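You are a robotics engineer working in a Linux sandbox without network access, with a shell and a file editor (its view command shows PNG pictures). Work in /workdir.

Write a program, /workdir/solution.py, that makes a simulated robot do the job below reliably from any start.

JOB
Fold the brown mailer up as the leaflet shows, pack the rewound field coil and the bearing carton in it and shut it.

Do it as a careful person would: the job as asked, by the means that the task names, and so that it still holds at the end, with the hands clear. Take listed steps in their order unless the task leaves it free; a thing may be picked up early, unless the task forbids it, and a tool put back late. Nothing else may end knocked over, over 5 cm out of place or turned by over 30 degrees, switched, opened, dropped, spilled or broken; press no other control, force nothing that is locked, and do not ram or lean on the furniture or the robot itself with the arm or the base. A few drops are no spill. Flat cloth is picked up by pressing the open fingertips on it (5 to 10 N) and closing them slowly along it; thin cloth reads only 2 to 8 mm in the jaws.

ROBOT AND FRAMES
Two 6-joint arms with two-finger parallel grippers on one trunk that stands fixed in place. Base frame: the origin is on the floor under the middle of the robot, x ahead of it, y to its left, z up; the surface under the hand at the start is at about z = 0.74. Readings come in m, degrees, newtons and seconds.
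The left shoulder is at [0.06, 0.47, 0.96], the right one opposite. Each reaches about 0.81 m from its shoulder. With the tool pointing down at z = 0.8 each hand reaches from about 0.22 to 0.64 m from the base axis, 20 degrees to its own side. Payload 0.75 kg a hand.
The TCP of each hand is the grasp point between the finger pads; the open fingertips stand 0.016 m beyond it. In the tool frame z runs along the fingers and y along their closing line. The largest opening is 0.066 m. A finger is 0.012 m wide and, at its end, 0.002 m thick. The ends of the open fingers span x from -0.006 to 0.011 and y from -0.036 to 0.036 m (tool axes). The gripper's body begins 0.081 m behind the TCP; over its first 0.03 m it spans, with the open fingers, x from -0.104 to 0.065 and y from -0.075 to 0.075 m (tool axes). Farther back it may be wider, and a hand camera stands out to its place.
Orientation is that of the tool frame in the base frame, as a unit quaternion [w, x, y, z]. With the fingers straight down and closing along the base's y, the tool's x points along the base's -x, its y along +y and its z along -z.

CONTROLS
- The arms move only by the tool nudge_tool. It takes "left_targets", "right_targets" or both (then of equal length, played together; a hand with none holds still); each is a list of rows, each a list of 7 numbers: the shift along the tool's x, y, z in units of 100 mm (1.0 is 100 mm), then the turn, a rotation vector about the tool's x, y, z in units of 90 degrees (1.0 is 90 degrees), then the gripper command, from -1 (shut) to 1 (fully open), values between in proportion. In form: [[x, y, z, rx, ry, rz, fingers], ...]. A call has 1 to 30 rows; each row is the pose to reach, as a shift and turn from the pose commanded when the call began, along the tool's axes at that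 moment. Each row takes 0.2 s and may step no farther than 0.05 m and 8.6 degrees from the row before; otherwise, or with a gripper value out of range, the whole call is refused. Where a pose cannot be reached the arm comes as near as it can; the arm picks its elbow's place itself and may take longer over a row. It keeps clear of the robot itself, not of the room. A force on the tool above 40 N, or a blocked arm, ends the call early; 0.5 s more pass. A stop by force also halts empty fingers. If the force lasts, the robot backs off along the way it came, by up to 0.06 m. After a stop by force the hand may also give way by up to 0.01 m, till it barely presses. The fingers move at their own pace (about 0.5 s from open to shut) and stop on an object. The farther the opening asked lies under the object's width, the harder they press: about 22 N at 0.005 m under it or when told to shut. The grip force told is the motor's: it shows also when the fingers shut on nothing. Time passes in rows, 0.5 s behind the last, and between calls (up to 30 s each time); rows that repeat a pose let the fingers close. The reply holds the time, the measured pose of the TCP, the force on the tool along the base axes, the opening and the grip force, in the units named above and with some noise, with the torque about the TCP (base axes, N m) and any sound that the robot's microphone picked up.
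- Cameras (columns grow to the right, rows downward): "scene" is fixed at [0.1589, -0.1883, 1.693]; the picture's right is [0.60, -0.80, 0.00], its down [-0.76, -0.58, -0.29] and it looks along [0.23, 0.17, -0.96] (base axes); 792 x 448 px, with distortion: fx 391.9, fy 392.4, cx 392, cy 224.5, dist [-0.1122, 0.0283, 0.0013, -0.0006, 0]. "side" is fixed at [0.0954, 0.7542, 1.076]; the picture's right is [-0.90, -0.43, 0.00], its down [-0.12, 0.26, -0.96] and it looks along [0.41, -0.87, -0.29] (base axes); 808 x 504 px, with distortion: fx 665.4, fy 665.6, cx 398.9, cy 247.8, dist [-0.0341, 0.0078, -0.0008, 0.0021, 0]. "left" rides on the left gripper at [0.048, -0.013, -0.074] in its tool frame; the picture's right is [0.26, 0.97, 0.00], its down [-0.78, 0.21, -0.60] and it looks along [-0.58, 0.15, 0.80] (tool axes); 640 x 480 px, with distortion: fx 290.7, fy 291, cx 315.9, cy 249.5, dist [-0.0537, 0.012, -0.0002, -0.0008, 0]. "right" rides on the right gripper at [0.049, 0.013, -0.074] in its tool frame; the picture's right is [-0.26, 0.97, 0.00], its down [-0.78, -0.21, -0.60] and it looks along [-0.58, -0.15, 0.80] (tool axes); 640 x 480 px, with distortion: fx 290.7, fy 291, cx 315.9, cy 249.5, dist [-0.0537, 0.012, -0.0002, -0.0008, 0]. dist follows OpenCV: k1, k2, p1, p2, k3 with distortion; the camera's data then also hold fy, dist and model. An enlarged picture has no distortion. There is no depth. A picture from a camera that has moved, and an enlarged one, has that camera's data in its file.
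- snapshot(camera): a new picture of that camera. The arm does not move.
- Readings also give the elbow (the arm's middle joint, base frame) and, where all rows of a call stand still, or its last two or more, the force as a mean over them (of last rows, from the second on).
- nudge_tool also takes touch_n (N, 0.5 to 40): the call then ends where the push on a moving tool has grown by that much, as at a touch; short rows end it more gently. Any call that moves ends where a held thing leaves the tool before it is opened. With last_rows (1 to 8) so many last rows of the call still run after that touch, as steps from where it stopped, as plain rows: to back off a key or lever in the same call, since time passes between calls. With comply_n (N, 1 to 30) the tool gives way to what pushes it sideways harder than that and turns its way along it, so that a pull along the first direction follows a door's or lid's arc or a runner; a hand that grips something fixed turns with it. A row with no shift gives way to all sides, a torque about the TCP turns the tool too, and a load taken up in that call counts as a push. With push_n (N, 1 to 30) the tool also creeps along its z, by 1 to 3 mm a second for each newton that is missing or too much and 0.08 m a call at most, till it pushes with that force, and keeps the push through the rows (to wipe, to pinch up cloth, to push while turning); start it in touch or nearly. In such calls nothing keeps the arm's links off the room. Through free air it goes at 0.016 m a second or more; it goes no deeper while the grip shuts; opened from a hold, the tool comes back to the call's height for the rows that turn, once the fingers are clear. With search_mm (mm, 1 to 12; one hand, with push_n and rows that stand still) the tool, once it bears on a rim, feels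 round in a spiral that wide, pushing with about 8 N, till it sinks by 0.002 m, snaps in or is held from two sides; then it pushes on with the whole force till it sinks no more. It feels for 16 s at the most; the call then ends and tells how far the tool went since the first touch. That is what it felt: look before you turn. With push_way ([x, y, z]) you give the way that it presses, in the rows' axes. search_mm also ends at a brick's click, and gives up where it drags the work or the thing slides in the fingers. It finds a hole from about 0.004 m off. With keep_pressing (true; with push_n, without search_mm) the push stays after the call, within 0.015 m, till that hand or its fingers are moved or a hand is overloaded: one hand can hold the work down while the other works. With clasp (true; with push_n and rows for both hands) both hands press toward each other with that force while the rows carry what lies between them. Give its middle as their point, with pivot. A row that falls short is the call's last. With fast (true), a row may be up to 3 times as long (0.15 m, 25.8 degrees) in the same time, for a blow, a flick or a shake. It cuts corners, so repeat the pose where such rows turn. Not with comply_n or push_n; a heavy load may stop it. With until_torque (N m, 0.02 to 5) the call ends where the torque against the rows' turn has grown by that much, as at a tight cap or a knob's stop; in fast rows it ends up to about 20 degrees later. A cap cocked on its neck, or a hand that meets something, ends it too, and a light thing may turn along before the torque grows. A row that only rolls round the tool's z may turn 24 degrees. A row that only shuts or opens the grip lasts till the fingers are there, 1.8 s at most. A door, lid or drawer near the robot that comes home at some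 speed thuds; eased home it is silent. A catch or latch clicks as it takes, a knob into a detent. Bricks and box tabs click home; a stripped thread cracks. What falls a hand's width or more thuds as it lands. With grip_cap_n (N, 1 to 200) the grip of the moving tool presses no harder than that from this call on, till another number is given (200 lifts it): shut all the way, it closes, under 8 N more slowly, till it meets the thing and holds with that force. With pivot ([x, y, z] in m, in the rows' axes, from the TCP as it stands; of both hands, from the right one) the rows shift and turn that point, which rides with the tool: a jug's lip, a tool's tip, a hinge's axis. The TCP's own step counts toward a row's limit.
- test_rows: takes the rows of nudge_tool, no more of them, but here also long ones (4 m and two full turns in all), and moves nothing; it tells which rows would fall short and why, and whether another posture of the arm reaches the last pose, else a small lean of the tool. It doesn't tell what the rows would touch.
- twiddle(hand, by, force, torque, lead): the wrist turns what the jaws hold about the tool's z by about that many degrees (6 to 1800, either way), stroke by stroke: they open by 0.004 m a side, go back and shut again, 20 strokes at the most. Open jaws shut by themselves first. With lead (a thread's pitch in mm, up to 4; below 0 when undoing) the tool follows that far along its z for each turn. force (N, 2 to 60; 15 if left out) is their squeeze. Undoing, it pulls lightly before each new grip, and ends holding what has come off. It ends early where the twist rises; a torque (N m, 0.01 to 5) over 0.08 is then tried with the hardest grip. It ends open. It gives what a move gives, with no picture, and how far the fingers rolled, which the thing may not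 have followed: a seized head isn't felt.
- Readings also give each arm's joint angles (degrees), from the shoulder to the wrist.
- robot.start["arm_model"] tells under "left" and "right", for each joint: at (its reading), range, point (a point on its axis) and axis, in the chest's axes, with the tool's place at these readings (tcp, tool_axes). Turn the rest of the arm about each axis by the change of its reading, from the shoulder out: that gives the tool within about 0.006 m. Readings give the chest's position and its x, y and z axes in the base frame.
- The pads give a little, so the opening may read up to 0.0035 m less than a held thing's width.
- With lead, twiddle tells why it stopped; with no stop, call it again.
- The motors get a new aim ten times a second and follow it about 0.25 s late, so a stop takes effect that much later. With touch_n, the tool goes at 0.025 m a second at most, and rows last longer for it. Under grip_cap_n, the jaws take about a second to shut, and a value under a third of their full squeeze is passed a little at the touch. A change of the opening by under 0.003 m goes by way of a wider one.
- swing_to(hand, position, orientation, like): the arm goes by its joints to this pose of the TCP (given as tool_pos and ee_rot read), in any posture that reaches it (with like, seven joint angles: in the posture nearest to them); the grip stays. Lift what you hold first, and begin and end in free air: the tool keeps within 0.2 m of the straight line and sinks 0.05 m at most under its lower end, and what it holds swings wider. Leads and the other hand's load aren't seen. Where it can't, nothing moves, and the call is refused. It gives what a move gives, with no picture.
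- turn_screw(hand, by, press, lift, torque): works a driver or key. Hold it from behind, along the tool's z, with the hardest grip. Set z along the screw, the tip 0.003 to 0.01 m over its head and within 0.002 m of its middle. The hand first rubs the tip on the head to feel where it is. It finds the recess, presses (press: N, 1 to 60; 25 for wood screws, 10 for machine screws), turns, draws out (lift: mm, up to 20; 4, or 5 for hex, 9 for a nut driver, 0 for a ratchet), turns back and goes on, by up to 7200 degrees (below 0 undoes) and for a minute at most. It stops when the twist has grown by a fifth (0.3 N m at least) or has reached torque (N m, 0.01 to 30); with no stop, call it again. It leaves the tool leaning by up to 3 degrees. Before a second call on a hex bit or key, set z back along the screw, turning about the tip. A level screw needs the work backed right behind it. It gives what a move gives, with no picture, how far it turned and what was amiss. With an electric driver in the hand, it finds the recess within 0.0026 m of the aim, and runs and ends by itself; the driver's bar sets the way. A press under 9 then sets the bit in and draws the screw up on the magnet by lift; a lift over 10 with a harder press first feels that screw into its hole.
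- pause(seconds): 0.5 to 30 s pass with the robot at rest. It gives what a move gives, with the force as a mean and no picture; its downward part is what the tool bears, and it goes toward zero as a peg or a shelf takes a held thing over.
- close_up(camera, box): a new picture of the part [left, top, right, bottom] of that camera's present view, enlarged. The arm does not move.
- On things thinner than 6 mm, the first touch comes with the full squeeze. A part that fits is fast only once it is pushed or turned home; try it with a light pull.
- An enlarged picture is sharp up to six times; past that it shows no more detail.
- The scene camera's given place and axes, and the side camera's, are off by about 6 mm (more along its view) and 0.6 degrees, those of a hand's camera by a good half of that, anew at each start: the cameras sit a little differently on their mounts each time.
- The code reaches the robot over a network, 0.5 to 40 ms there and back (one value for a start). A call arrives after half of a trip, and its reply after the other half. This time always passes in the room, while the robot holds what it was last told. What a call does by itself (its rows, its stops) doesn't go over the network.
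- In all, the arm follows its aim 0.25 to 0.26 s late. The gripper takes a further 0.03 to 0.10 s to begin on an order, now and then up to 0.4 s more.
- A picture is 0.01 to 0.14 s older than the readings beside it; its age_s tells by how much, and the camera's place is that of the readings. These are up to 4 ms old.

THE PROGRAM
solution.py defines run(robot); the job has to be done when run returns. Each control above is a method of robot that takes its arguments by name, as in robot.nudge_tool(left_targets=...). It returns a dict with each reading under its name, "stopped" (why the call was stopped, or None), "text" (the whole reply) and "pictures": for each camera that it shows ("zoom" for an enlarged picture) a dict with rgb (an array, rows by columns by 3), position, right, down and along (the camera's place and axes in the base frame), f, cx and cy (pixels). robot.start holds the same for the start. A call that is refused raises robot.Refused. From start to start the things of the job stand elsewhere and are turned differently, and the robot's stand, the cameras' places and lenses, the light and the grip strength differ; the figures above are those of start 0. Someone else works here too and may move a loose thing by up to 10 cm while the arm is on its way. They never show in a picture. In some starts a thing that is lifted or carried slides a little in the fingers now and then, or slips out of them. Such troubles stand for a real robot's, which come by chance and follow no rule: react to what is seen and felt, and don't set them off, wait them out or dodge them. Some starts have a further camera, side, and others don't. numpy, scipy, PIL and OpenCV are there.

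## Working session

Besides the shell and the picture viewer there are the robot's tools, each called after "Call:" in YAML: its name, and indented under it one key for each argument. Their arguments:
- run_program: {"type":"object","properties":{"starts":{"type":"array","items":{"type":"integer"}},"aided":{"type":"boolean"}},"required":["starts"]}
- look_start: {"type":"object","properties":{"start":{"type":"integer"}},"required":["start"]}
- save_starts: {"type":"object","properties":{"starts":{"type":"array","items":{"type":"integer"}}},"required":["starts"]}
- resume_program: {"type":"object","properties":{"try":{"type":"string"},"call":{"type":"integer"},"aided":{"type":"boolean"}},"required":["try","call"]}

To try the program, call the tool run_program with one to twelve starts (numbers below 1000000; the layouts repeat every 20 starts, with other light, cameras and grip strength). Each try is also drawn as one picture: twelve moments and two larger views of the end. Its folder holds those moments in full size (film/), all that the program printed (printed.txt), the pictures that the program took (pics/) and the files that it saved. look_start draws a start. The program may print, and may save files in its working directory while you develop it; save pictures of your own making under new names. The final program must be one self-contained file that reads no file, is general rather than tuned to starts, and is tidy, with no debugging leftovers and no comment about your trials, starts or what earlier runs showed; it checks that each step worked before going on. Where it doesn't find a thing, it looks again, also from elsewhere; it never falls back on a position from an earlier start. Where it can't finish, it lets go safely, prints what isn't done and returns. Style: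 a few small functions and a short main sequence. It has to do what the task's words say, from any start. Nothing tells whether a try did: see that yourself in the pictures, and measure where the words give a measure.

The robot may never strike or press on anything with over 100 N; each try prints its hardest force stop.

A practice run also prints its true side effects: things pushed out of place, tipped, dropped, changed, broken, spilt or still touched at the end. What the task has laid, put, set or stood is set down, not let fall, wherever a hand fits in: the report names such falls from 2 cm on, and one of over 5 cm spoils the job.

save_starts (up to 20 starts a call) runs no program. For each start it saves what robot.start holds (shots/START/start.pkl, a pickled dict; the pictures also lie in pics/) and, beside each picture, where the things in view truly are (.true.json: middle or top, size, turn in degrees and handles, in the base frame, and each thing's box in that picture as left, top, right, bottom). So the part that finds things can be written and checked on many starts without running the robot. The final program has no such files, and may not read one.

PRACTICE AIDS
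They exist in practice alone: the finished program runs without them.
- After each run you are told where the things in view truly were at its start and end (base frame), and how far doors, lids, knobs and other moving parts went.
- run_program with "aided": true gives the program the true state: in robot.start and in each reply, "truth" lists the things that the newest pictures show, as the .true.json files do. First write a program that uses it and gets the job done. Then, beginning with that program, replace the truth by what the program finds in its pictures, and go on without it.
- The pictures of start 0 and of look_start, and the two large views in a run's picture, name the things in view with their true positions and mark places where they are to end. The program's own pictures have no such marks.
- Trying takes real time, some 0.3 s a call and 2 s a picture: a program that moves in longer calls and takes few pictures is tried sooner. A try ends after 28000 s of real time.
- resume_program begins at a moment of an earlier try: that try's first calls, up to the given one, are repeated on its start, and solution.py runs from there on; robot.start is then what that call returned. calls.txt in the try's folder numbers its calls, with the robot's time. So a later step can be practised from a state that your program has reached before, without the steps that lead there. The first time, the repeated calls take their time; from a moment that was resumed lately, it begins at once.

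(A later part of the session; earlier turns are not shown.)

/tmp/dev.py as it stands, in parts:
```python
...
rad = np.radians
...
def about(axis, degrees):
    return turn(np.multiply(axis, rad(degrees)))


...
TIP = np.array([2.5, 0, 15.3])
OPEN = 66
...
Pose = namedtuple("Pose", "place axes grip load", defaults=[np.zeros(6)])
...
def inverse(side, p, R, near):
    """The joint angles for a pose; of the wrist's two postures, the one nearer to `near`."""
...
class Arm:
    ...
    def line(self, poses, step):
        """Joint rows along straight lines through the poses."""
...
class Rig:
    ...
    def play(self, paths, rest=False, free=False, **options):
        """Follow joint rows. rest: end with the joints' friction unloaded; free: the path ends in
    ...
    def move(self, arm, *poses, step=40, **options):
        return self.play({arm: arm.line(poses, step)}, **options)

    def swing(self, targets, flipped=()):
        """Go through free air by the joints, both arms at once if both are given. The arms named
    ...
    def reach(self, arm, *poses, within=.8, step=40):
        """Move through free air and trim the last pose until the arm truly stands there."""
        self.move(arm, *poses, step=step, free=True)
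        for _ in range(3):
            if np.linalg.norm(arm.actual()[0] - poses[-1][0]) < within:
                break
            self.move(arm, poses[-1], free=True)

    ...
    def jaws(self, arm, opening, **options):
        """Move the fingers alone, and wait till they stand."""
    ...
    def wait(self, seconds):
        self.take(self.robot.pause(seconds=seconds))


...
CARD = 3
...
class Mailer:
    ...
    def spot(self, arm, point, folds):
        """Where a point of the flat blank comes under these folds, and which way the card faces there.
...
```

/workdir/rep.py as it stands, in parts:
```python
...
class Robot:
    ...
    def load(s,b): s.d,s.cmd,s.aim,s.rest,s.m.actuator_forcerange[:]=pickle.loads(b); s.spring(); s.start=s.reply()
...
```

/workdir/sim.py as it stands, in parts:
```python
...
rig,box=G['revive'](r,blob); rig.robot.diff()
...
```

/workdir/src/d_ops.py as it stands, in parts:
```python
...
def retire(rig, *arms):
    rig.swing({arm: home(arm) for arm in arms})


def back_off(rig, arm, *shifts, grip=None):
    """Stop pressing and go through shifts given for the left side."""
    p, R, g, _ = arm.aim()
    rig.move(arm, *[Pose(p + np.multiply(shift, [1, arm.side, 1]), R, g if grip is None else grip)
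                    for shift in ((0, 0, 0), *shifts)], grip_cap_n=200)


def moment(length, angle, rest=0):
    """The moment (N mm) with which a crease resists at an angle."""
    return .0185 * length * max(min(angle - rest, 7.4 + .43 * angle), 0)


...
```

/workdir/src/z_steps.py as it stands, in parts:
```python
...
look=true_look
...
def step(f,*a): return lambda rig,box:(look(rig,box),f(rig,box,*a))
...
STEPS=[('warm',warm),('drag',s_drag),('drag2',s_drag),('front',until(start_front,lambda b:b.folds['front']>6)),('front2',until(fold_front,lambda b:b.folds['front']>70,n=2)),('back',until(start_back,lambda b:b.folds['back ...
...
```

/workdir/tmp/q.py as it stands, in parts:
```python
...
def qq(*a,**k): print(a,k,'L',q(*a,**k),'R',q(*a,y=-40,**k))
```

View /workdir/runs/036_start0/film.png

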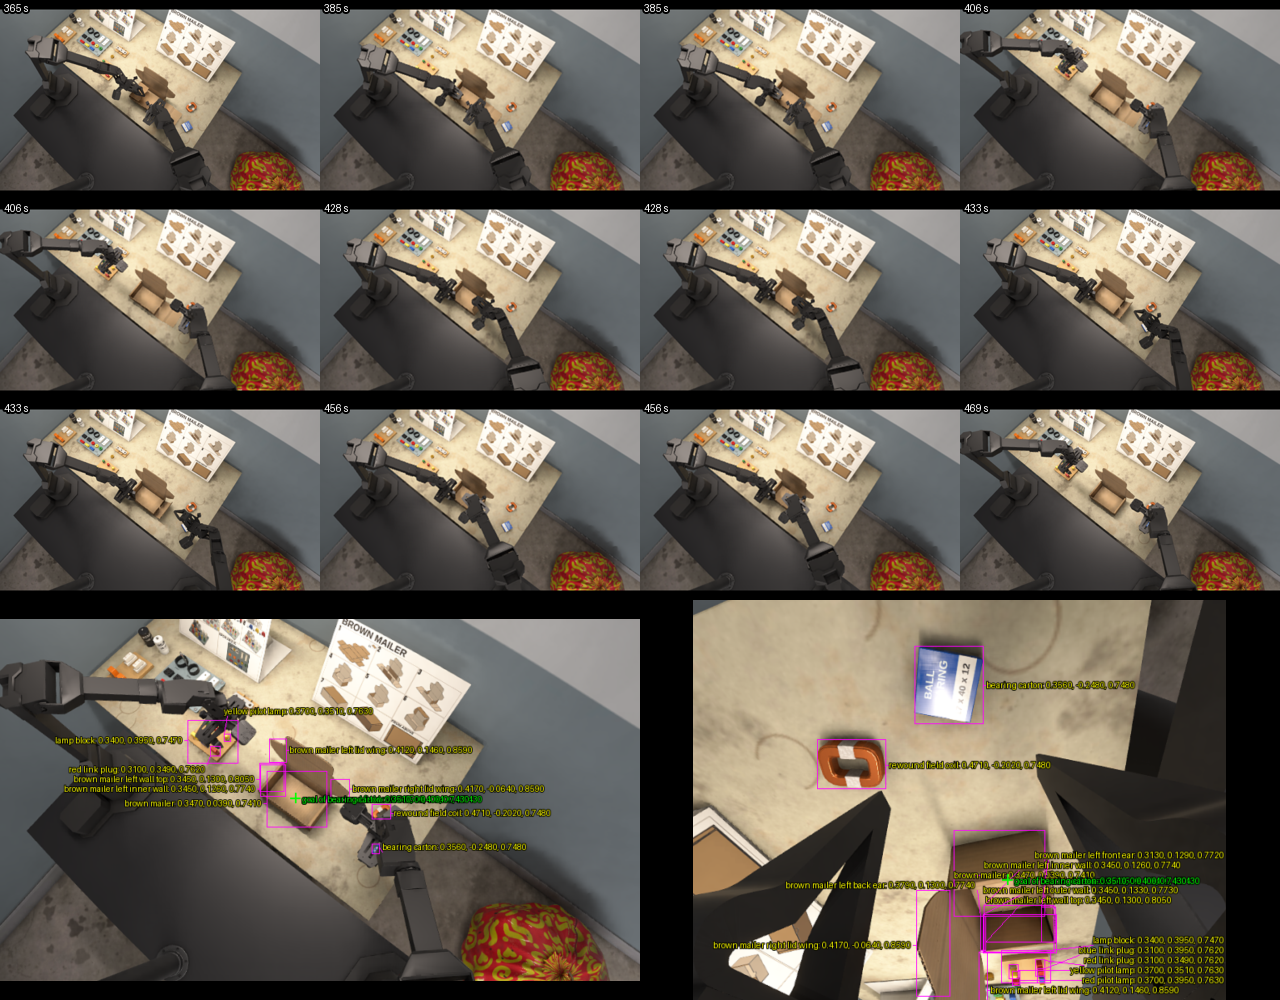

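View /workdir/runs/036_start0/pics/261_right.png

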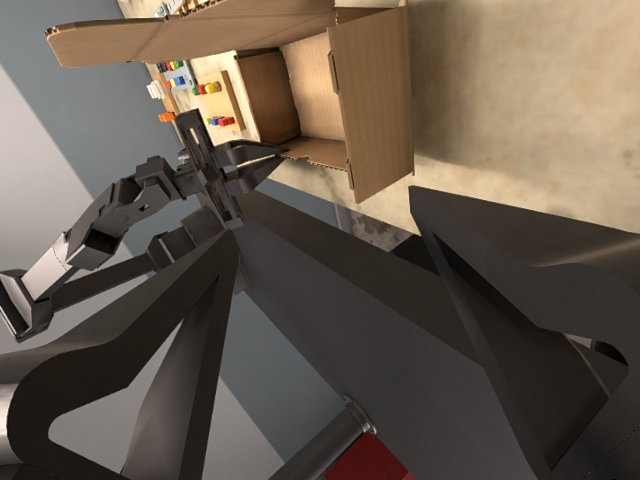

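```bash
cd /workdir
python3 - <<'E'
import json,glob
for s in range(20):
    T={}
    for f in glob.glob(f'shots/{s}/pics/*.true.json'):
        for t in json.load(open(f))['things']: T[t['name']]=t
    g=lambda n:(f"({T[n]['centre'][0]*1000:.0f},{T[n]['centre'][1]*1000:.0f},{T[n]['yaw']:.0f}) {[round(x*1000) for x in T[n]['size']]}" if n in T else None)
    print(s,'mailer',g('brown mailer'),'coil',g('rewound field coil'),'carton',g('bearing carton'),[n for n in T if 'mailer' not in n and n not in('rewound field coil','bearing carton')][:3], len(glob.glob(f'shots/{s}/pics/*.png')))
E
cat mont.py; cat tmp/q.py; python3 mont.py 4 480 $(for s in $(seq 0 19); do ls shots/$s/pics/*scene.png; done)
```

```text
0 mailer (349,38,-70) [186, 113, 3] coil (471,-202,-18) [62, 46, 17] carton (356,-248,-115) [50, 50, 17] [] 4
1 mailer (311,44,-75) [186, 113, 3] coil (356,-258,170) [62, 46, 17] carton (528,-261,-93) [50, 50, 17] [] 4
2 mailer (350,12,-71) [186, 113, 3] coil (318,-228,-27) [62, 46, 17] carton (516,-270,117) [50, 50, 17] [] 4
3 mailer (322,32,-98) [186, 113, 3] coil (310,-239,51) [62, 46, 17] carton (452,-216,-142) [50, 50, 17] [] 4
4 mailer (412,117,-58) [186, 113, 3] coil (370,-232,-41) [62, 46, 17] carton (576,-221,27) [50, 50, 17] [] 4
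5 mailer (261,75,-74) [186, 113, 3] coil (477,-209,-117) [62, 46, 17] carton (218,-255,61) [50, 50, 17] [] 4
6 mailer (332,26,-101) [186, 113, 3] coil (389,-285,-169) [62, 46, 17] carton (453,-202,5) [50, 50, 17] [] 4
7 mailer (311,40,-76) [186, 113, 3] coil (549,-237,142) [62, 46, 17] carton (314,-246,126) [50, 50, 17] [] 4
8 mailer (327,-17,-86) [186, 113, 3] coil (544,-228,-84) [62, 46, 17] carton (383,-321,1) [50, 50, 17] [] 4
9 mailer (359,19,-63) [186, 113, 3] coil (416,-328,-153) [62, 46, 17] carton (573,-227,-112) [50, 50, 17] ['red link plug'] 4
10 mailer (335,70,-83) [186, 113, 3] coil (321,-271,-28) [62, 46, 17] carton (548,-238,106) [50, 50, 17] [] 4
11 mailer (326,68,-72) [186, 113, 3] coil (378,-264,74) [62, 46, 17] carton (498,-265,-146) [50, 50, 17] [] 4
12 mailer (325,65,-58) [186, 113, 3] coil (327,-199,-5) [62, 46, 17] carton (461,-206,80) [50, 50, 17] [] 4
13 mailer (286,-42,-57) [186, 113, 3] coil (484,-219,115) [62, 46, 17] carton (246,-235,39) [50, 50, 17] [] 4
14 mailer (341,61,-69) [186, 113, 3] coil (521,-225,-3) [62, 46, 17] carton (347,-245,-27) [50, 50, 17] [] 4
15 mailer (278,11,-90) [186, 113, 3] coil (442,-240,140) [62, 46, 17] carton (226,-240,171) [50, 50, 17] [] 4
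16 mailer (361,65,-76) [186, 113, 3] coil (349,-248,-16) [62, 46, 17] carton (624,-226,38) [50, 50, 17] [] 4
17 mailer (341,41,-99) [186, 113, 3] coil (321,-257,3) [62, 46, 17] carton (431,-251,37) [50, 50, 17] [] 4
18 mailer (321,79,-106) [186, 113, 3] coil (536,-235,105) [62, 46, 17] carton (399,-268,-93) [50, 50, 17] [] 4
19 mailer (312,57,-112) [186, 113, 3] coil (274,-252,-120) [62, 46, 17] carton (387,-237,-105) [50, 50, 17] [] 4
import sys,cv2,numpy as np
def mont(files,out,cols=2,w=800,crop=None,label=True):
    ims=[]
    for f in files:
        im=cv2.imread(f) if isinstance(f,str) else f
        if crop: im=im[crop[1]:crop[3],crop[0]:crop[2]]
        im=cv2.resize(im,(w,int(im.shape[0]*w/im.shape[1])),interpolation=cv2.INTER_AREA if w<im.shape[1] else cv2.INTER_CUBIC)
        if label and isinstance(f,str): cv2.putText(im,f.split('/')[-1][:-4],(4,16),0,0.55,(0,255,255),1,cv2.LINE_AA)
        ims.append(im)
    h=max(i.shape[0] for i in ims)
    ims=[np.pad(i,((0,h-i.shape[0]),(0,0),(0,0))) for i in ims]
    while len(ims)%cols: ims.append(ims[0]*0)
    cv2.imwrite(out,np.vstack([np.hstack(ims[k:k+cols]) for k in range(0,len(ims),cols)]))
if __name__=='__main__':
    mont(sys.argv[3:],'tmp/a.png',int(sys.argv[1]),int(sys.argv[2]))
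import numpy as np
G={}; exec(open('/workdir/src/a_arm.py').read()+open('/workdir/src/b_box.py').read(),G); globals().update({k:v for k,v in G.items() if k[0]!='_'})
class A: side=1
def q(place,roll,lean,pitch,x=335,y=40,skew=0,s=1,yaw=0):
    b=Mailer((x,y,740),0); p=b.pose(A,place,roll,lean,pitch,skew=skew,yaw=yaw); return np.round(np.degrees(inverse(1,*p[:2],np.eye(6)[4]*999*s))).astype(int)
def qq(*a,**k): print(a,k,'L',q(*a,**k),'R',q(*a,y=-40,**k))
```

View /workdir/tmp/a.png

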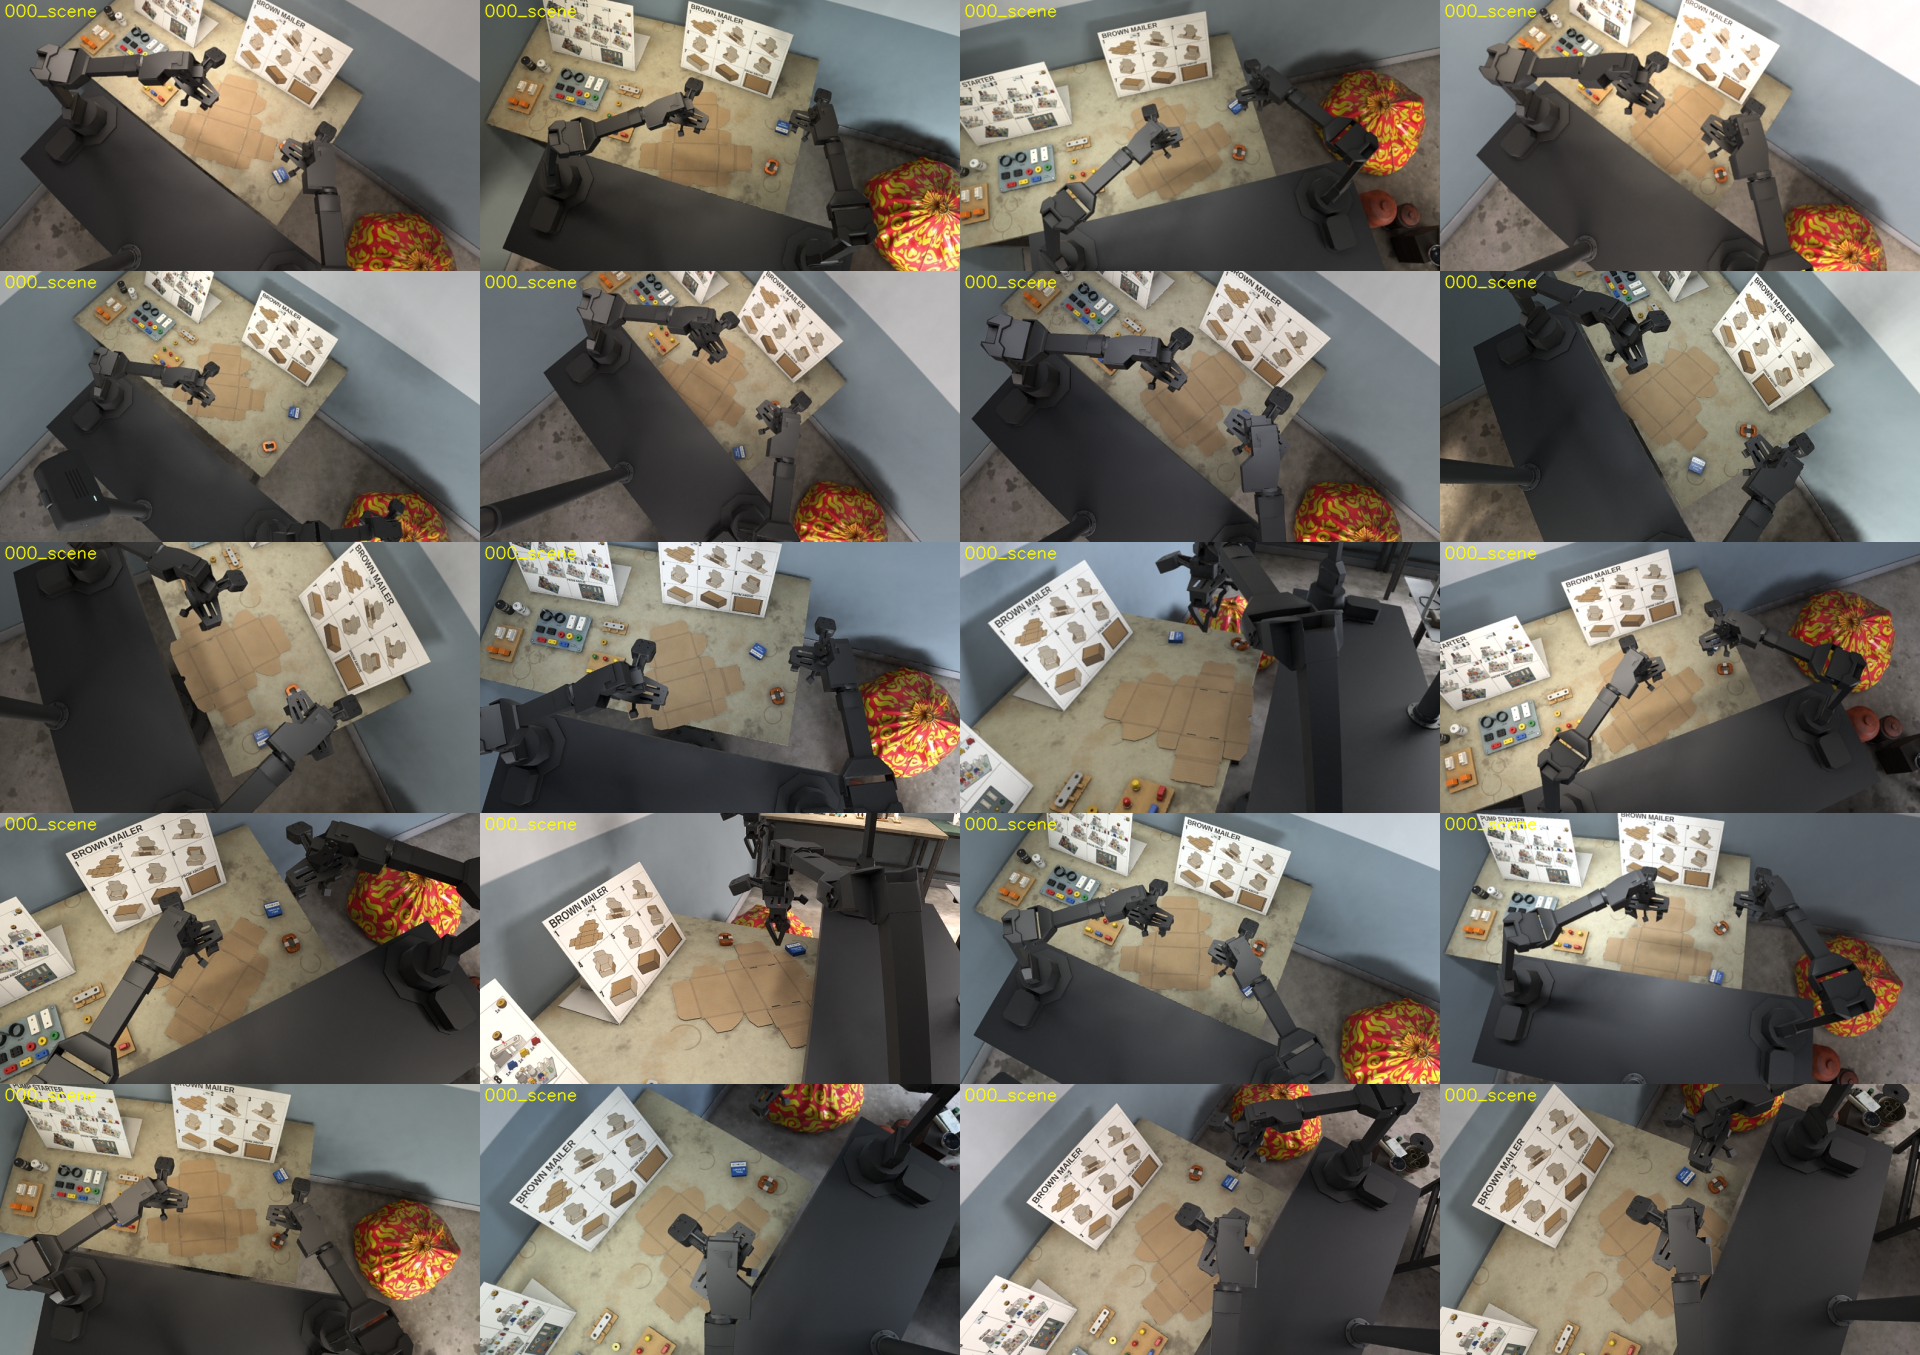

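```bash
cd /workdir && cat > src/e_close.py <<'E'


def grasps(arm, place, yaw, sides):
    """Poses that take a thing across its width, those first that keep the hand's body over the table's middle."""
    found = []
    for bearing in yaw + np.arange(0, 360, 360 / sides):
        R = about(Z, bearing) @ about(Y, -12) @ np.diag([1, -1, -1])
        pose = Pose(place + 5 * Z - R @ TIP, R, OPEN)
        body = pose.place + np.array([(-104, 0, -130), (65, 0, -60), (0, 76, -80), (0, -76, -80)]) @ R.T
        q = inverse(arm.side, *pose[:2], np.eye(6)[4] * 999)
        if abs(q[5]) < rad(165):
            found.append((max(abs(body[:, 0] - 420).max(), 150), bearing, pose))
    return [pose for *_, pose in sorted(found)]


def raised(pose, height):
    return pose._replace(place=pose.place + height * Z)


def pack(rig, box, place, yaw, sides, v):
    """Carry a thing from the table into the mailer."""
    arm = rig.right
    there = grasps(arm, place, yaw, sides)[0]
    rig.swing({arm: raised(there, 110)})
    rig.reach(arm, raised(there, 50), raised(there, 22), within=1.5)
    rig.move(arm, there, step=12)
    rig.jaws(arm, 0)
    rig.move(arm, raised(there, 100)._replace(grip=0), step=25)

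    def at(height, aside=0, grip=0):
        return box.pose(arm, (8, v + aside, CARD + 5 + height), 0, 0, 12, grip)
    rig.swing({arm: at(100, 190 - v)})
    rig.reach(arm, at(90), within=1.5)
    rig.move(arm, at(10), at(-1), step=15)
    loose = arm.opening + 8
    rig.jaws(arm, loose)
    rig.move(arm, at(30, grip=loose), at(110, grip=loose), at(130, 120, loose), step=30)
    retire(rig, arm)


def fold_wings(rig, box):
    """Push both wings in, and take the lid forward between them till the side walls hold them."""
    arms = rig.left, rig.right

    def at(arm, wing, lid, push=1, away=(0, 0, 0)):
        depth = np.interp(lid, [15, 40], [40, 30])
        place, inward = box.spot(arm, (183, 82 + depth, -1), {"back": np.interp(lid, [0, 10], [box.folds["back"], 89]), "lid": lid, "wing": wing})
        return box.pose(arm, place + away, 90, 70, force=push * inward * moment(100, wing) / depth, yaw=np.interp(wing, [0, 90], [-15, 0]))

    def both(*stages, **options):
        rig.play({arm: arm.line([at(arm, *stage) for stage in stages], 40) for arm in arms}, **options)
    rig.swing({arm: at(arm, -15, 0, 0, (10, 70, 20)) for arm in arms}, arms)
    both((-15, 0, 0), free=True)
    both((5, 2), (15, 6), (30, 10))
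    both((45, 10), (60, 10), (75, 10))
    both((88, 10), (98, 12))
    both((98, 22), (97, 32), (96, 42), (96, 52))
    rig.wait(4)
    both((92, 52, .5), (80, 52, 0), (80, 52, 0, (0, 70, 30)))
    retire(rig, *arms)


def fold_tuck(rig, box):
    """Swing the tuck in behind the front wall, with the other hand as a stop behind the mailer."""
    left, right, start = rig.left, rig.right, box.folds["lid"]

    def stop(away=(0, 0, 0)):
        return box.pose(left, np.add((59, 25, 30), away), 0, 50, -12, 30)

    def at(tuck, lid, push=1, away=(0, 0, 0)):
        place, inward = box.spot(right, (272, 0, -1), {"back": 88, "lid": lid, "tuck": tuck})
        return box.pose(right, place + away, 90, 50, force=push * inward * moment(155, tuck) / 44, yaw=np.interp(tuck, [0, 100], [0, 25]))
    rig.swing({left: stop((25, 110, 70)), right: at(-30, start, 0, (0, 110, 50))}, [left, right])
    rig.move(left, stop((20, 0, 0)), stop())
    rig.move(right, at(-30, start, 0), free=True)
    for part in np.array_split(np.linspace(0, 112, 15), 5):
        rig.move(right, *[at(a, 50) for a in part])
    rig.move(right, at(112, 57), at(111, 64))
    rig.move(right, at(110, 68))
    rig.move(right, at(110, 68, 0, (-8, 0, 6)), at(110, 68, 0, (-20, 0, 70)))
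    rig.move(left, stop((20, 0, 0)), stop((25, 110, 70)))
    retire(rig, left, right)


def press_lid(rig, box):
    arm = rig.right

    def at(lid, force=0, height=0):
        place, inward = box.spot(arm, (205, 0, -1), {"lid": lid})
        return box.pose(arm, place + height * Z, 90, 15, force=-force * Z)
    start = box.folds["lid"]
    rig.swing({arm: at(start, 0, 70)})
    rig.move(arm, at(start, 0, 10), free=True)
    rig.move(arm, *[at(a, 3) for a in np.linspace(start, 91, 6)])
    rig.wait(10)
    back_off(rig, arm, (0, 0, 60))
    retire(rig, arm)
E
cat >> src/z_steps.py <<'E'
def s_pack(name,sides,v):
    def go(rig,box):
        look(rig,box); t=rig.robot.truth[name]; pack(rig,box,np.r_[np.array(t['centre'][:2])*1000,740],t['yaw'],sides,v); look(rig,box)
        for n in ('rewound field coil','bearing carton'): t=rig.robot.truth[n]; print(n,np.round(about(Z,-box.heading)@(np.array(t['centre'])*1000-box.origin)),t['yaw'])
    return go
STEPS+=[('coil',s_pack('rewound field coil',2,-28)),('carton',s_pack('bearing carton',4,28)),('wings',step(fold_wings)),('tuck',step(fold_tuck)),('lid',step(press_lid))]
E
python3 sim.py coil carton x=345 y=40 film=6 "set={'front':88,'back':85,'ear':89,'outer':90,'top':90,'inner':90}" | cut -c1-200
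```

```text
1 t2 L6 tip(298,270,284.7) e(0.1,0.1,0.0) op66.0 | at=(345,40,0,h-0,t0)
2 t5 L14 tip(350,273,144.7) e(-0.0,0.0,-0.0) op66.0 R14 tip(350,-232,144.7) e(-0.1,0.2,0.0) op66.0 | 
3 t6 L4 tip(410,213,94.9) e(0.2,0.3,0.2) op66.0 R4 tip(410,-173,94.7) e(-0.1,-0.1,0.0) op66.0 | L=-1 at=(351,35,0,h-4,t0)
4 t8 L5 tip(320,242,174.7) e(-0.4,-0.5,-0.0) op66.0 R5 tip(320,-202,174.7) e(-0.2,0.1,-0.0) op66.0 | L=0 at=(351,35,0,h-5,t0)
5 t9 L3 tip(350,273,144.7) e(0.1,0.2,-0.0) op66.0 R3 tip(350,-233,144.7) e(0.5,-0.7,-0.0) op66.0 | 
6 t12 R11 tip(142,-285,115.0) e(0.1,-0.3,0.0) op66.0 | 
7 t13 R4 tip(142,-284,27.2) e(0.0,0.1,0.2) op66.0 | 
8 t14 R2 tip(142,-284,5.1) e(-0.1,-0.0,0.1) op66.0 | 
9 t15 R2 tip(142,-284,5.0) e(0.0,-0.2,-0.0) op45.9 | 
10 t16 R2 tip(142,-284,5.0) e(0.0,-0.2,-0.0) op45.9 | 
11 t17 R4 tip(142,-285,103.7) e(-0.2,-0.4,-1.3) op45.9 | 
12 t22 R23 tip(7,-190,106.7) e(-1.1,-0.4,-1.3) op45.9 | 
13 t24 R7 tip(5,29,95.4) e(-3.3,0.6,-2.5) op45.9 | 
14 t25 R2 tip(7,28,97.6) e(-0.6,0.1,-0.3) op45.9 | 
15 t27 R7 tip(7,28,8.0) e(-0.6,-0.3,1.0) op45.9 | 
16 t28 R2 tip(9,28,7.4) e(0.7,-0.2,0.4) op53.9 | 
17 t30 R10 tip(9,-92,139.1) e(1.2,-0.2,1.0) op53.9 | 
18 t33 R13 tip(21,-267,145.4) e(0.4,-0.0,0.7) op66.0 | 
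rewound field coil [ 8. 28. 11.] 175.46131855142747
bearing carton [  25. -324.    8.] 40.0
== coil 24s q4>50 F=88 B=85 lfe=90 lbe=90 lo=90 lt=89 li=90 rfe=90 rbe=90 ro=90 rt=89 ri=90 at=(351,35,0,h-5,t0) 
    rewound field coil / R-f1 11.6; rewound field coil / R-f-1 11.1
19 t38 R20 tip(25,-324,115.4) e(0.1,0.2,0.4) op66.0 | 
20 t39 R4 tip(25,-324,27.1) e(0.1,0.3,0.1) op66.0 | 
21 t40 R2 tip(25,-324,5.1) e(0.0,0.1,0.1) op66.0 | 
22 t41 R2 tip(25,-324,5.0) e(-0.1,0.0,-0.0) op49.8 | 
23 t42 R2 tip(25,-324,5.0) e(-0.1,0.0,-0.0) op49.8 | 
24 t43 R4 tip(25,-324,104.6) e(0.2,-0.6,-0.4) op49.8 | 
25 t50 R30 tip(10,-196,106.9) e(0.3,-0.6,-0.5) op49.8 | 
26 t50 R2 tip(8,-191,107.5) e(0.3,-0.6,-0.5) op49.8 | 
27 t52 R6 tip(7,-28,97.5) e(-1.1,0.4,-0.5) op49.8 | 
28 t54 R7 tip(8,-28,8.0) e(0.1,-0.2,1.0) op49.7 | 
29 t55 R2 tip(10,-29,7.8) e(1.5,-0.6,0.8) op57.6 | 
30 t58 R10 tip(9,-148,138.6) e(0.9,-0.2,0.6) op57.7 | 
31 t61 R13 tip(21,-267,145.1) e(0.3,-0.1,0.4) op66.0 | 
rewound field coil [ 8. 31. 11.] 175.31361447629826
bearing carton [  8. -28.  11.] -94.76863147465427
== carton 27s q4>38 F=88 B=85 lfe=90 lbe=90 lo=90 lt=89 li=90 rfe=90 rbe=90 ro=90 rt=89 ri=90 at=(351,35,0,h-5,t0) 
    bearing carton / R-f1 22.5; bearing carton / R-f-1 21.8; rewound field coil / R-f-1 3.9
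```

```bash
cd /workdir && python3 sim.py wings lid film=3 "views=((250,20),)" | cut -c1-250
```

```text
32 t67 L29 tip(90,190,146.3) e(-0.1,0.1,-0.1) op-1.0 R29 tip(90,-190,146.9) e(0.1,0.1,0.5) op-1.0 | 
33 t68 L3 tip(79,118,126.9) e(-1.0,-2.3,0.5) op-1.0 R3 tip(79,-119,126.9) e(-0.8,0.8,0.5) op-1.0 | 
34 t69 L3 tip(28,118,122.8) e(-1.9,0.0,-1.6) op-1.1 R3 tip(28,-118,123.6) e(-2.0,0.3,-0.8) op-1.0 | B=91 L=21 lw=10 rw=9 at=(350,35,0,h-5,t0)
35 t70 L3 tip(8,92,121.7) e(-2.0,-2.5,0.4) op-1.0 R3 tip(8,-93,122.3) e(-2.5,2.0,1.0) op-1.0 | L=38 lw=13 rw=13 at=(347,35,0,h-5,t0)
36 t71 L2 tip(8,78,120.9) e(2.0,-1.0,1.6) op-1.0 R2 tip(9,-78,122.4) e(2.1,1.2,3.0) op-1.0 | L=41 lw=16 rw=15 at=(346,34,0,h-5,t0)
37 t72 L4 tip(-10,74,88.9) e(0.5,-6.8,7.5) op-1.0 R4 tip(-10,-74,89.6) e(0.2,6.8,8.2) op-1.1 | L=88 lw=-21 lt=95 li=86 rw=-21 rt=95 ri=86
38 t76 | T=-1
39 t78 L4 tip(-10,160,111.4) e(0.0,0.5,-0.4) op-1.0 R4 tip(-10,-160,111.8) e(0.0,0.1,-0.0) op-1.0 | L=47 T=0 lw=-8 lo=89 lt=93 li=87 rw=-8 ro=89 rt=93 ri=87
40 t83 L24 tip(-20,237,144.8) e(0.2,0.2,0.1) op66.0 R24 tip(21,-267,145.0) e(0.7,-0.5,0.3) op66.0 | L=46
== wings 22s q4>1 F=88 B=91 L=46 lfe=90 lbe=90 lw=-8 lo=89 lt=93 li=87 rfe=90 rbe=90 rw=-8 ro=89 rt=93 ri=87 at=(346,34,0,h-5,t0) 
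    L wing / L-f-1 5.1; R wing / R-f1 3.8; L-f-1 / lid 3.6
41 t89 L27 tip(84,135,99.8) e(-0.1,0.2,-0.2) op30.0 R27 tip(-25,-110,234.8) e(0.8,-0.5,-0.1) op-1.0 | 
42 t90 L5 tip(68,31,32.3) e(8.7,5.9,2.3) op29.9 | L=51 lw=-1 lo=90 lt=92 ro=90 at=(340,16,0,h-2,t0)
43 t92 R5 tip(-26,-0,185.1) e(0.4,-0.0,0.2) op-1.0 | at=(339,15,0,h-2,t0)
44 t93 R3 tip(-62,-0,157.1) e(-1.7,-0.2,-1.6) op-1.0 | L=53 T=3 lw=-4
45 t94 R3 tip(-64,-2,138.3) e(1.5,-2.0,-3.1) op-1.0 | L=60 T=6 lw=-6
46 t95 R3 tip(-59,-4,120.0) e(4.7,-3.4,-3.4) op-1.0 | L=66 T=11 lw=-11 rw=-10
47 t96 R3 tip(-42,-6,105.6) e(12.5,-5.7,-2.3) op-1.0 | L=70 T=16 lw=-15 rw=-14
48 t97 R3 tip(-19,-8,97.7) e(20.0,-7.8,0.2) op-1.0 | L=73 T=13 lw=-18 rw=-16 ro=89
49 t98 R2 tip(-21,-8,76.2) e(24.2,-7.6,3.2) op-1.0 | L=84 T=8 lw=-26 lt=93 rw=-24
50 t99 R1 tip(-21,-8,70.9) e(24.9,-7.5,5.0) op-1.0 | L=88 T=1 lw=-30 rw=-27
51 t100 R3 tip(-65,-0,135.7) e(1.2,-0.3,-0.1) op-1.0 | L=59 T=3 lw=-12 lt=92 rw=-12 at=(334,15,0,h-3,t0)
52 t102 L5 tip(85,136,99.6) e(0.6,1.3,-0.4) op30.0 | L=58 T=4 lw=-13
53 t107 L25 tip(-16,238,144.7) e(-0.0,0.2,-0.0) op66.0 R25 tip(26,-266,144.8) e(0.3,-0.1,0.1) op66.0 | L=50 T=2
== tuck 24s q4>1 F=88 B=91 L=50 T=2 lfe=90 lbe=90 lw=-13 lo=90 lt=92 li=87 rfe=90 rbe=90 rw=-12 ro=89 rt=93 ri=87 at=(334,15,0,h-3,t0) 
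    L wing / L-d405 3.0; L outer / L-f-1 9.2; R-cube / tuck 1.8; lid / R-f1 2.2; lid / R-f-1 1.7; R-f1 / tuck 1.5
54 t109 R8 tip(-10,1,191.2) e(-1.3,0.8,0.2) op-1.0 | 
55 t110 R3 tip(-8,0,131.1) e(0.2,0.0,0.1) op-1.0 | 
56 t112 R6 tip(-26,-2,67.9) e(3.8,-2.3,3.6) op-1.0 | L=89 T=-7 lw=-29 rw=-28
57 t122 | F=87 T=-5 lw=-30 lt=93 at=(334,16,0,h-3,t0)
58 t123 R4 tip(-27,-1,124.4) e(2.6,-1.0,0.1) op-1.0 | L=55 T=1 lw=-17 lt=92 rw=-15
59 t125 R8 tip(28,-247,144.6) e(0.2,-0.4,-0.1) op66.0 | L=53
== lid 18s q4>48 F=87 B=91 L=53 T=1 lfe=90 lbe=90 lw=-17 lo=90 lt=92 li=87 rfe=90 rbe=90 rw=-15 ro=89 rt=93 ri=87 at=(334,16,0,h-3,t0) 
    lid / R-f1 5.6; lid / R-f-1 5.1
```

View /workdir/tmp/a.png

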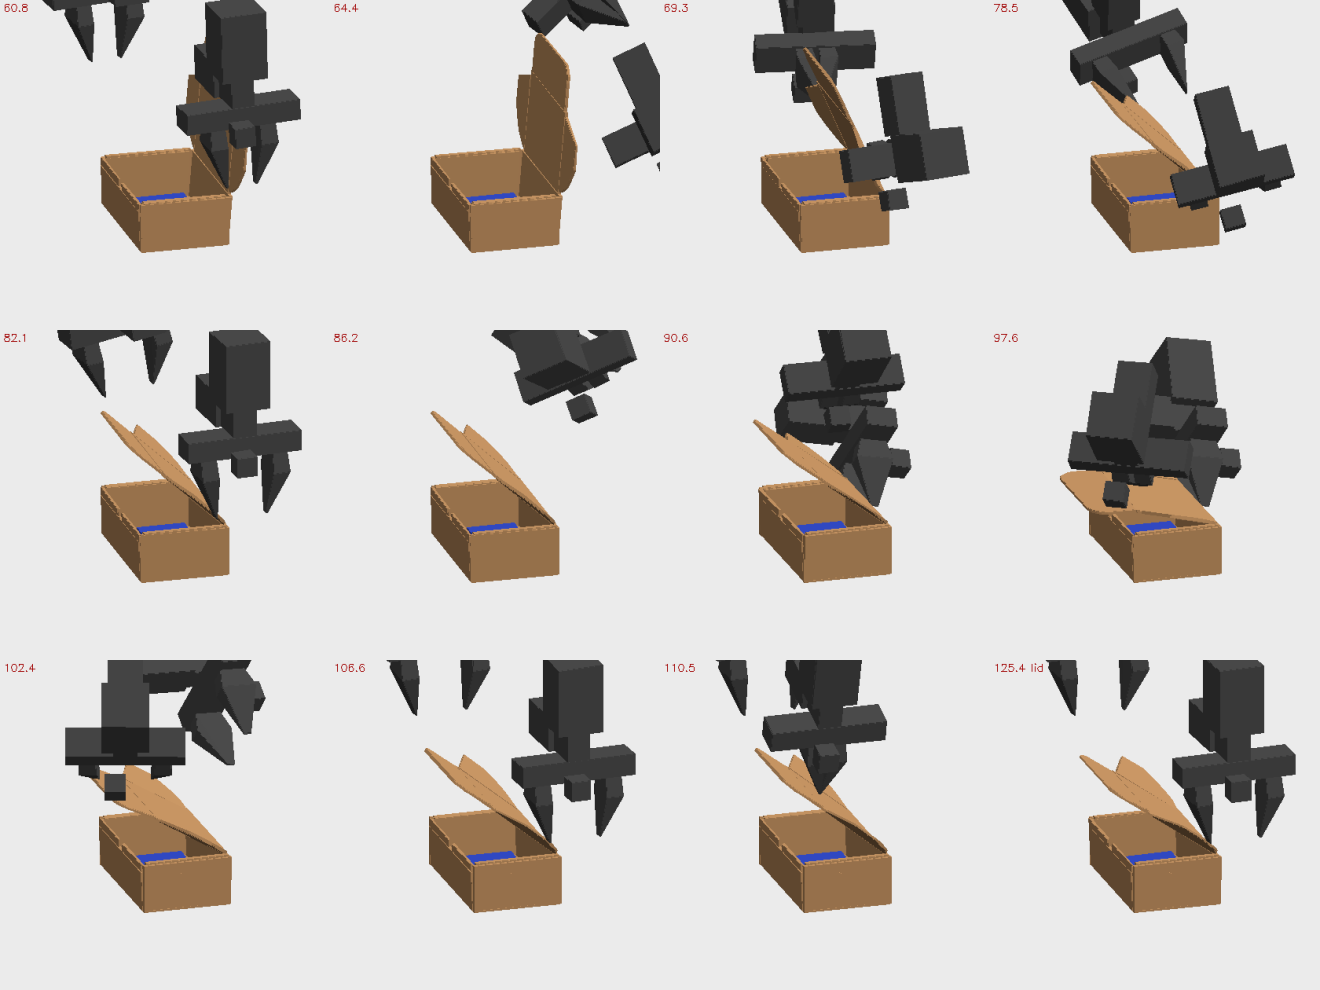

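```bash
cd /workdir && cat > /tmp/t.py <<'E'
import sys; sys.path.insert(0,'/workdir/tmp')
from q import *
for p in (-90,-45,0,45,90,135,180,205): qq((50,68,195),180,90,p,s=-1,x=345)
for y in (0,20,30): qq((40,110,125),90,70,0,s=-1,yaw=y,x=345); qq((-10,80,95),90,70,0,s=-1,yaw=y,x=345)
qq((62,0,30),180,0,-20,x=345); qq((62,0,30),180,15,-20,x=345)
for l,y in ((35,60),(45,40),(30,90),(35,50)):
  for r in (90,270): qq((-48,0,75),r,l,0,yaw=y,x=345);  qq((-50,0,130),r,l,0,yaw=y,x=345)
E
python3 /tmp/t.py
```

```text
((50, 68, 195), 180, 90, -90) {'s': -1, 'x': 345} L [-24  31 117  70 -78 150] R [-34  35 107  62 -70 148]
((50, 68, 195), 180, 90, -45) {'s': -1, 'x': 345} L [ -24   31  116   70  -78 -165] R [ -34   35  107   62  -70 -168]
((50, 68, 195), 180, 90, 0) {'s': -1, 'x': 345} L [ -24   31  116   70  -77 -121] R [ -34   35  107   62  -70 -123]
((50, 68, 195), 180, 90, 45) {'s': -1, 'x': 345} L [-24  31 116  70 -77 -76] R [-34  35 107  62 -70 -78]
((50, 68, 195), 180, 90, 90) {'s': -1, 'x': 345} L [-24  30 117  70 -77 -31] R [-34  35 107  62 -70 -33]
((50, 68, 195), 180, 90, 135) {'s': -1, 'x': 345} L [-24  30 117  70 -77  15] R [-34  34 108  62 -70  12]
((50, 68, 195), 180, 90, 180) {'s': -1, 'x': 345} L [-24  30 117  70 -78  60] R [-34  35 108  62 -70  58]
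((50, 68, 195), 180, 90, 205) {'s': -1, 'x': 345} L [-24  31 117  70 -78  85] R [-34  35 108  62 -70  83]
((40, 110, 125), 90, 70, 0) {'s': -1, 'yaw': 0, 'x': 345} L [-20  28 121  83 -63 -33] R [-31  31 113  76 -56 -37]
((-10, 80, 95), 90, 70, 0) {'s': -1, 'yaw': 0, 'x': 345} L [-28  30 128  71 -61 -22] R [-40  34 118  63 -54 -26]
((40, 110, 125), 90, 70, 0) {'s': -1, 'yaw': 20, 'x': 345} L [-27  22 134  52 -54 -20] R [-39  26 125  41 -46 -20]
((-10, 80, 95), 90, 70, 0) {'s': -1, 'yaw': 20, 'x': 345} L [-38  27 139  36 -58  -9] R [-49  30 127  26 -49 -10]
((40, 110, 125), 90, 70, 0) {'s': -1, 'yaw': 30, 'x': 345} L [-33  20 139  33 -52 -12] R [-45  25 128  20 -44 -10]
((-10, 80, 95), 90, 70, 0) {'s': -1, 'yaw': 30, 'x': 345} L [-45  26 142  16 -58  -4] R [-56  30 129   5 -49  -2]
((62, 0, 30), 180, 0, -20) {'x': 345} L [-45  72  22 -14 100 -46] R [-50  78  11 -16 104 -52]
((62, 0, 30), 180, 15, -20) {'x': 345} L [-42  57  55 -25  75 -36] R [-47  78  11 -25  92 -50]
((-48, 0, 75), 90, 35, 0) {'yaw': 60, 'x': 345} L [-70  25 110  55  27 -86] R [-74  36  90  43  35 -75]
((-50, 0, 130), 90, 35, 0) {'yaw': 60, 'x': 345} L [-71  18 108  43  33 -73] R [-74  30  88  37  41 -68]
((-48, 0, 75), 270, 35, 0) {'yaw': 60, 'x': 345} L [-71  25 111  56  27  92] R [-74  36  91  44  35 103]
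((-50, 0, 130), 270, 35, 0) {'yaw': 60, 'x': 345} L [-71  18 109  44  33 105] R [-74  30  89  38  41 111]
((-48, 0, 75), 90, 45, 0) {'yaw': 40, 'x': 345} L [ -66   23  122  127   14 -139] R [ -70   32  104   85   14 -100]
((-50, 0, 130), 90, 45, 0) {'yaw': 40, 'x': 345} L [-66  14 121  84  11 -96] R [-71  25 103  58  17 -72]
((-48, 0, 75), 270, 45, 0) {'yaw': 40, 'x': 345} L [-66  23 123 129  15  38] R [-71  32 105  89  14  77]
((-50, 0, 130), 270, 45, 0) {'yaw': 40, 'x': 345} L [-66  14 122  89  12  79] R [-71  25 104  61  17 105]
((-48, 0, 75), 90, 30, 0) {'yaw': 90, 'x': 345} L [-73  32  95  38  50 -97] R [-76  45  70  33  61 -91]
((-50, 0, 130), 90, 30, 0) {'yaw': 90, 'x': 345} L [-73  26  93  35  57 -92] R [-76  41  67  32  68 -87]
((-48, 0, 75), 270, 30, 0) {'yaw': 90, 'x': 345} L [-74  32  95  39  50  82] R [-76  45  70  34  61  88]
((-50, 0, 130), 270, 30, 0) {'yaw': 90, 'x': 345} L [-74  26  93  35  57  88] R [-76  41  68  32  67  92]
((-48, 0, 75), 90, 35, 0) {'yaw': 50, 'x': 345} L [-68  24 113  54  19 -76] R [-72  34  93  40  28 -64]
((-50, 0, 130), 90, 35, 0) {'yaw': 50, 'x': 345} L [-68  16 111  38  26 -59] R [-72  28  92  33  34 -55]
((-48, 0, 75), 270, 35, 0) {'yaw': 50, 'x': 345} L [-68  24 114  56  19 101] R [-72  34  94  42  27 115]
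((-50, 0, 130), 270, 35, 0) {'yaw': 50, 'x': 345} L [-68  16 112  40  25 119] R [-72  28  93  34  33 124]
```

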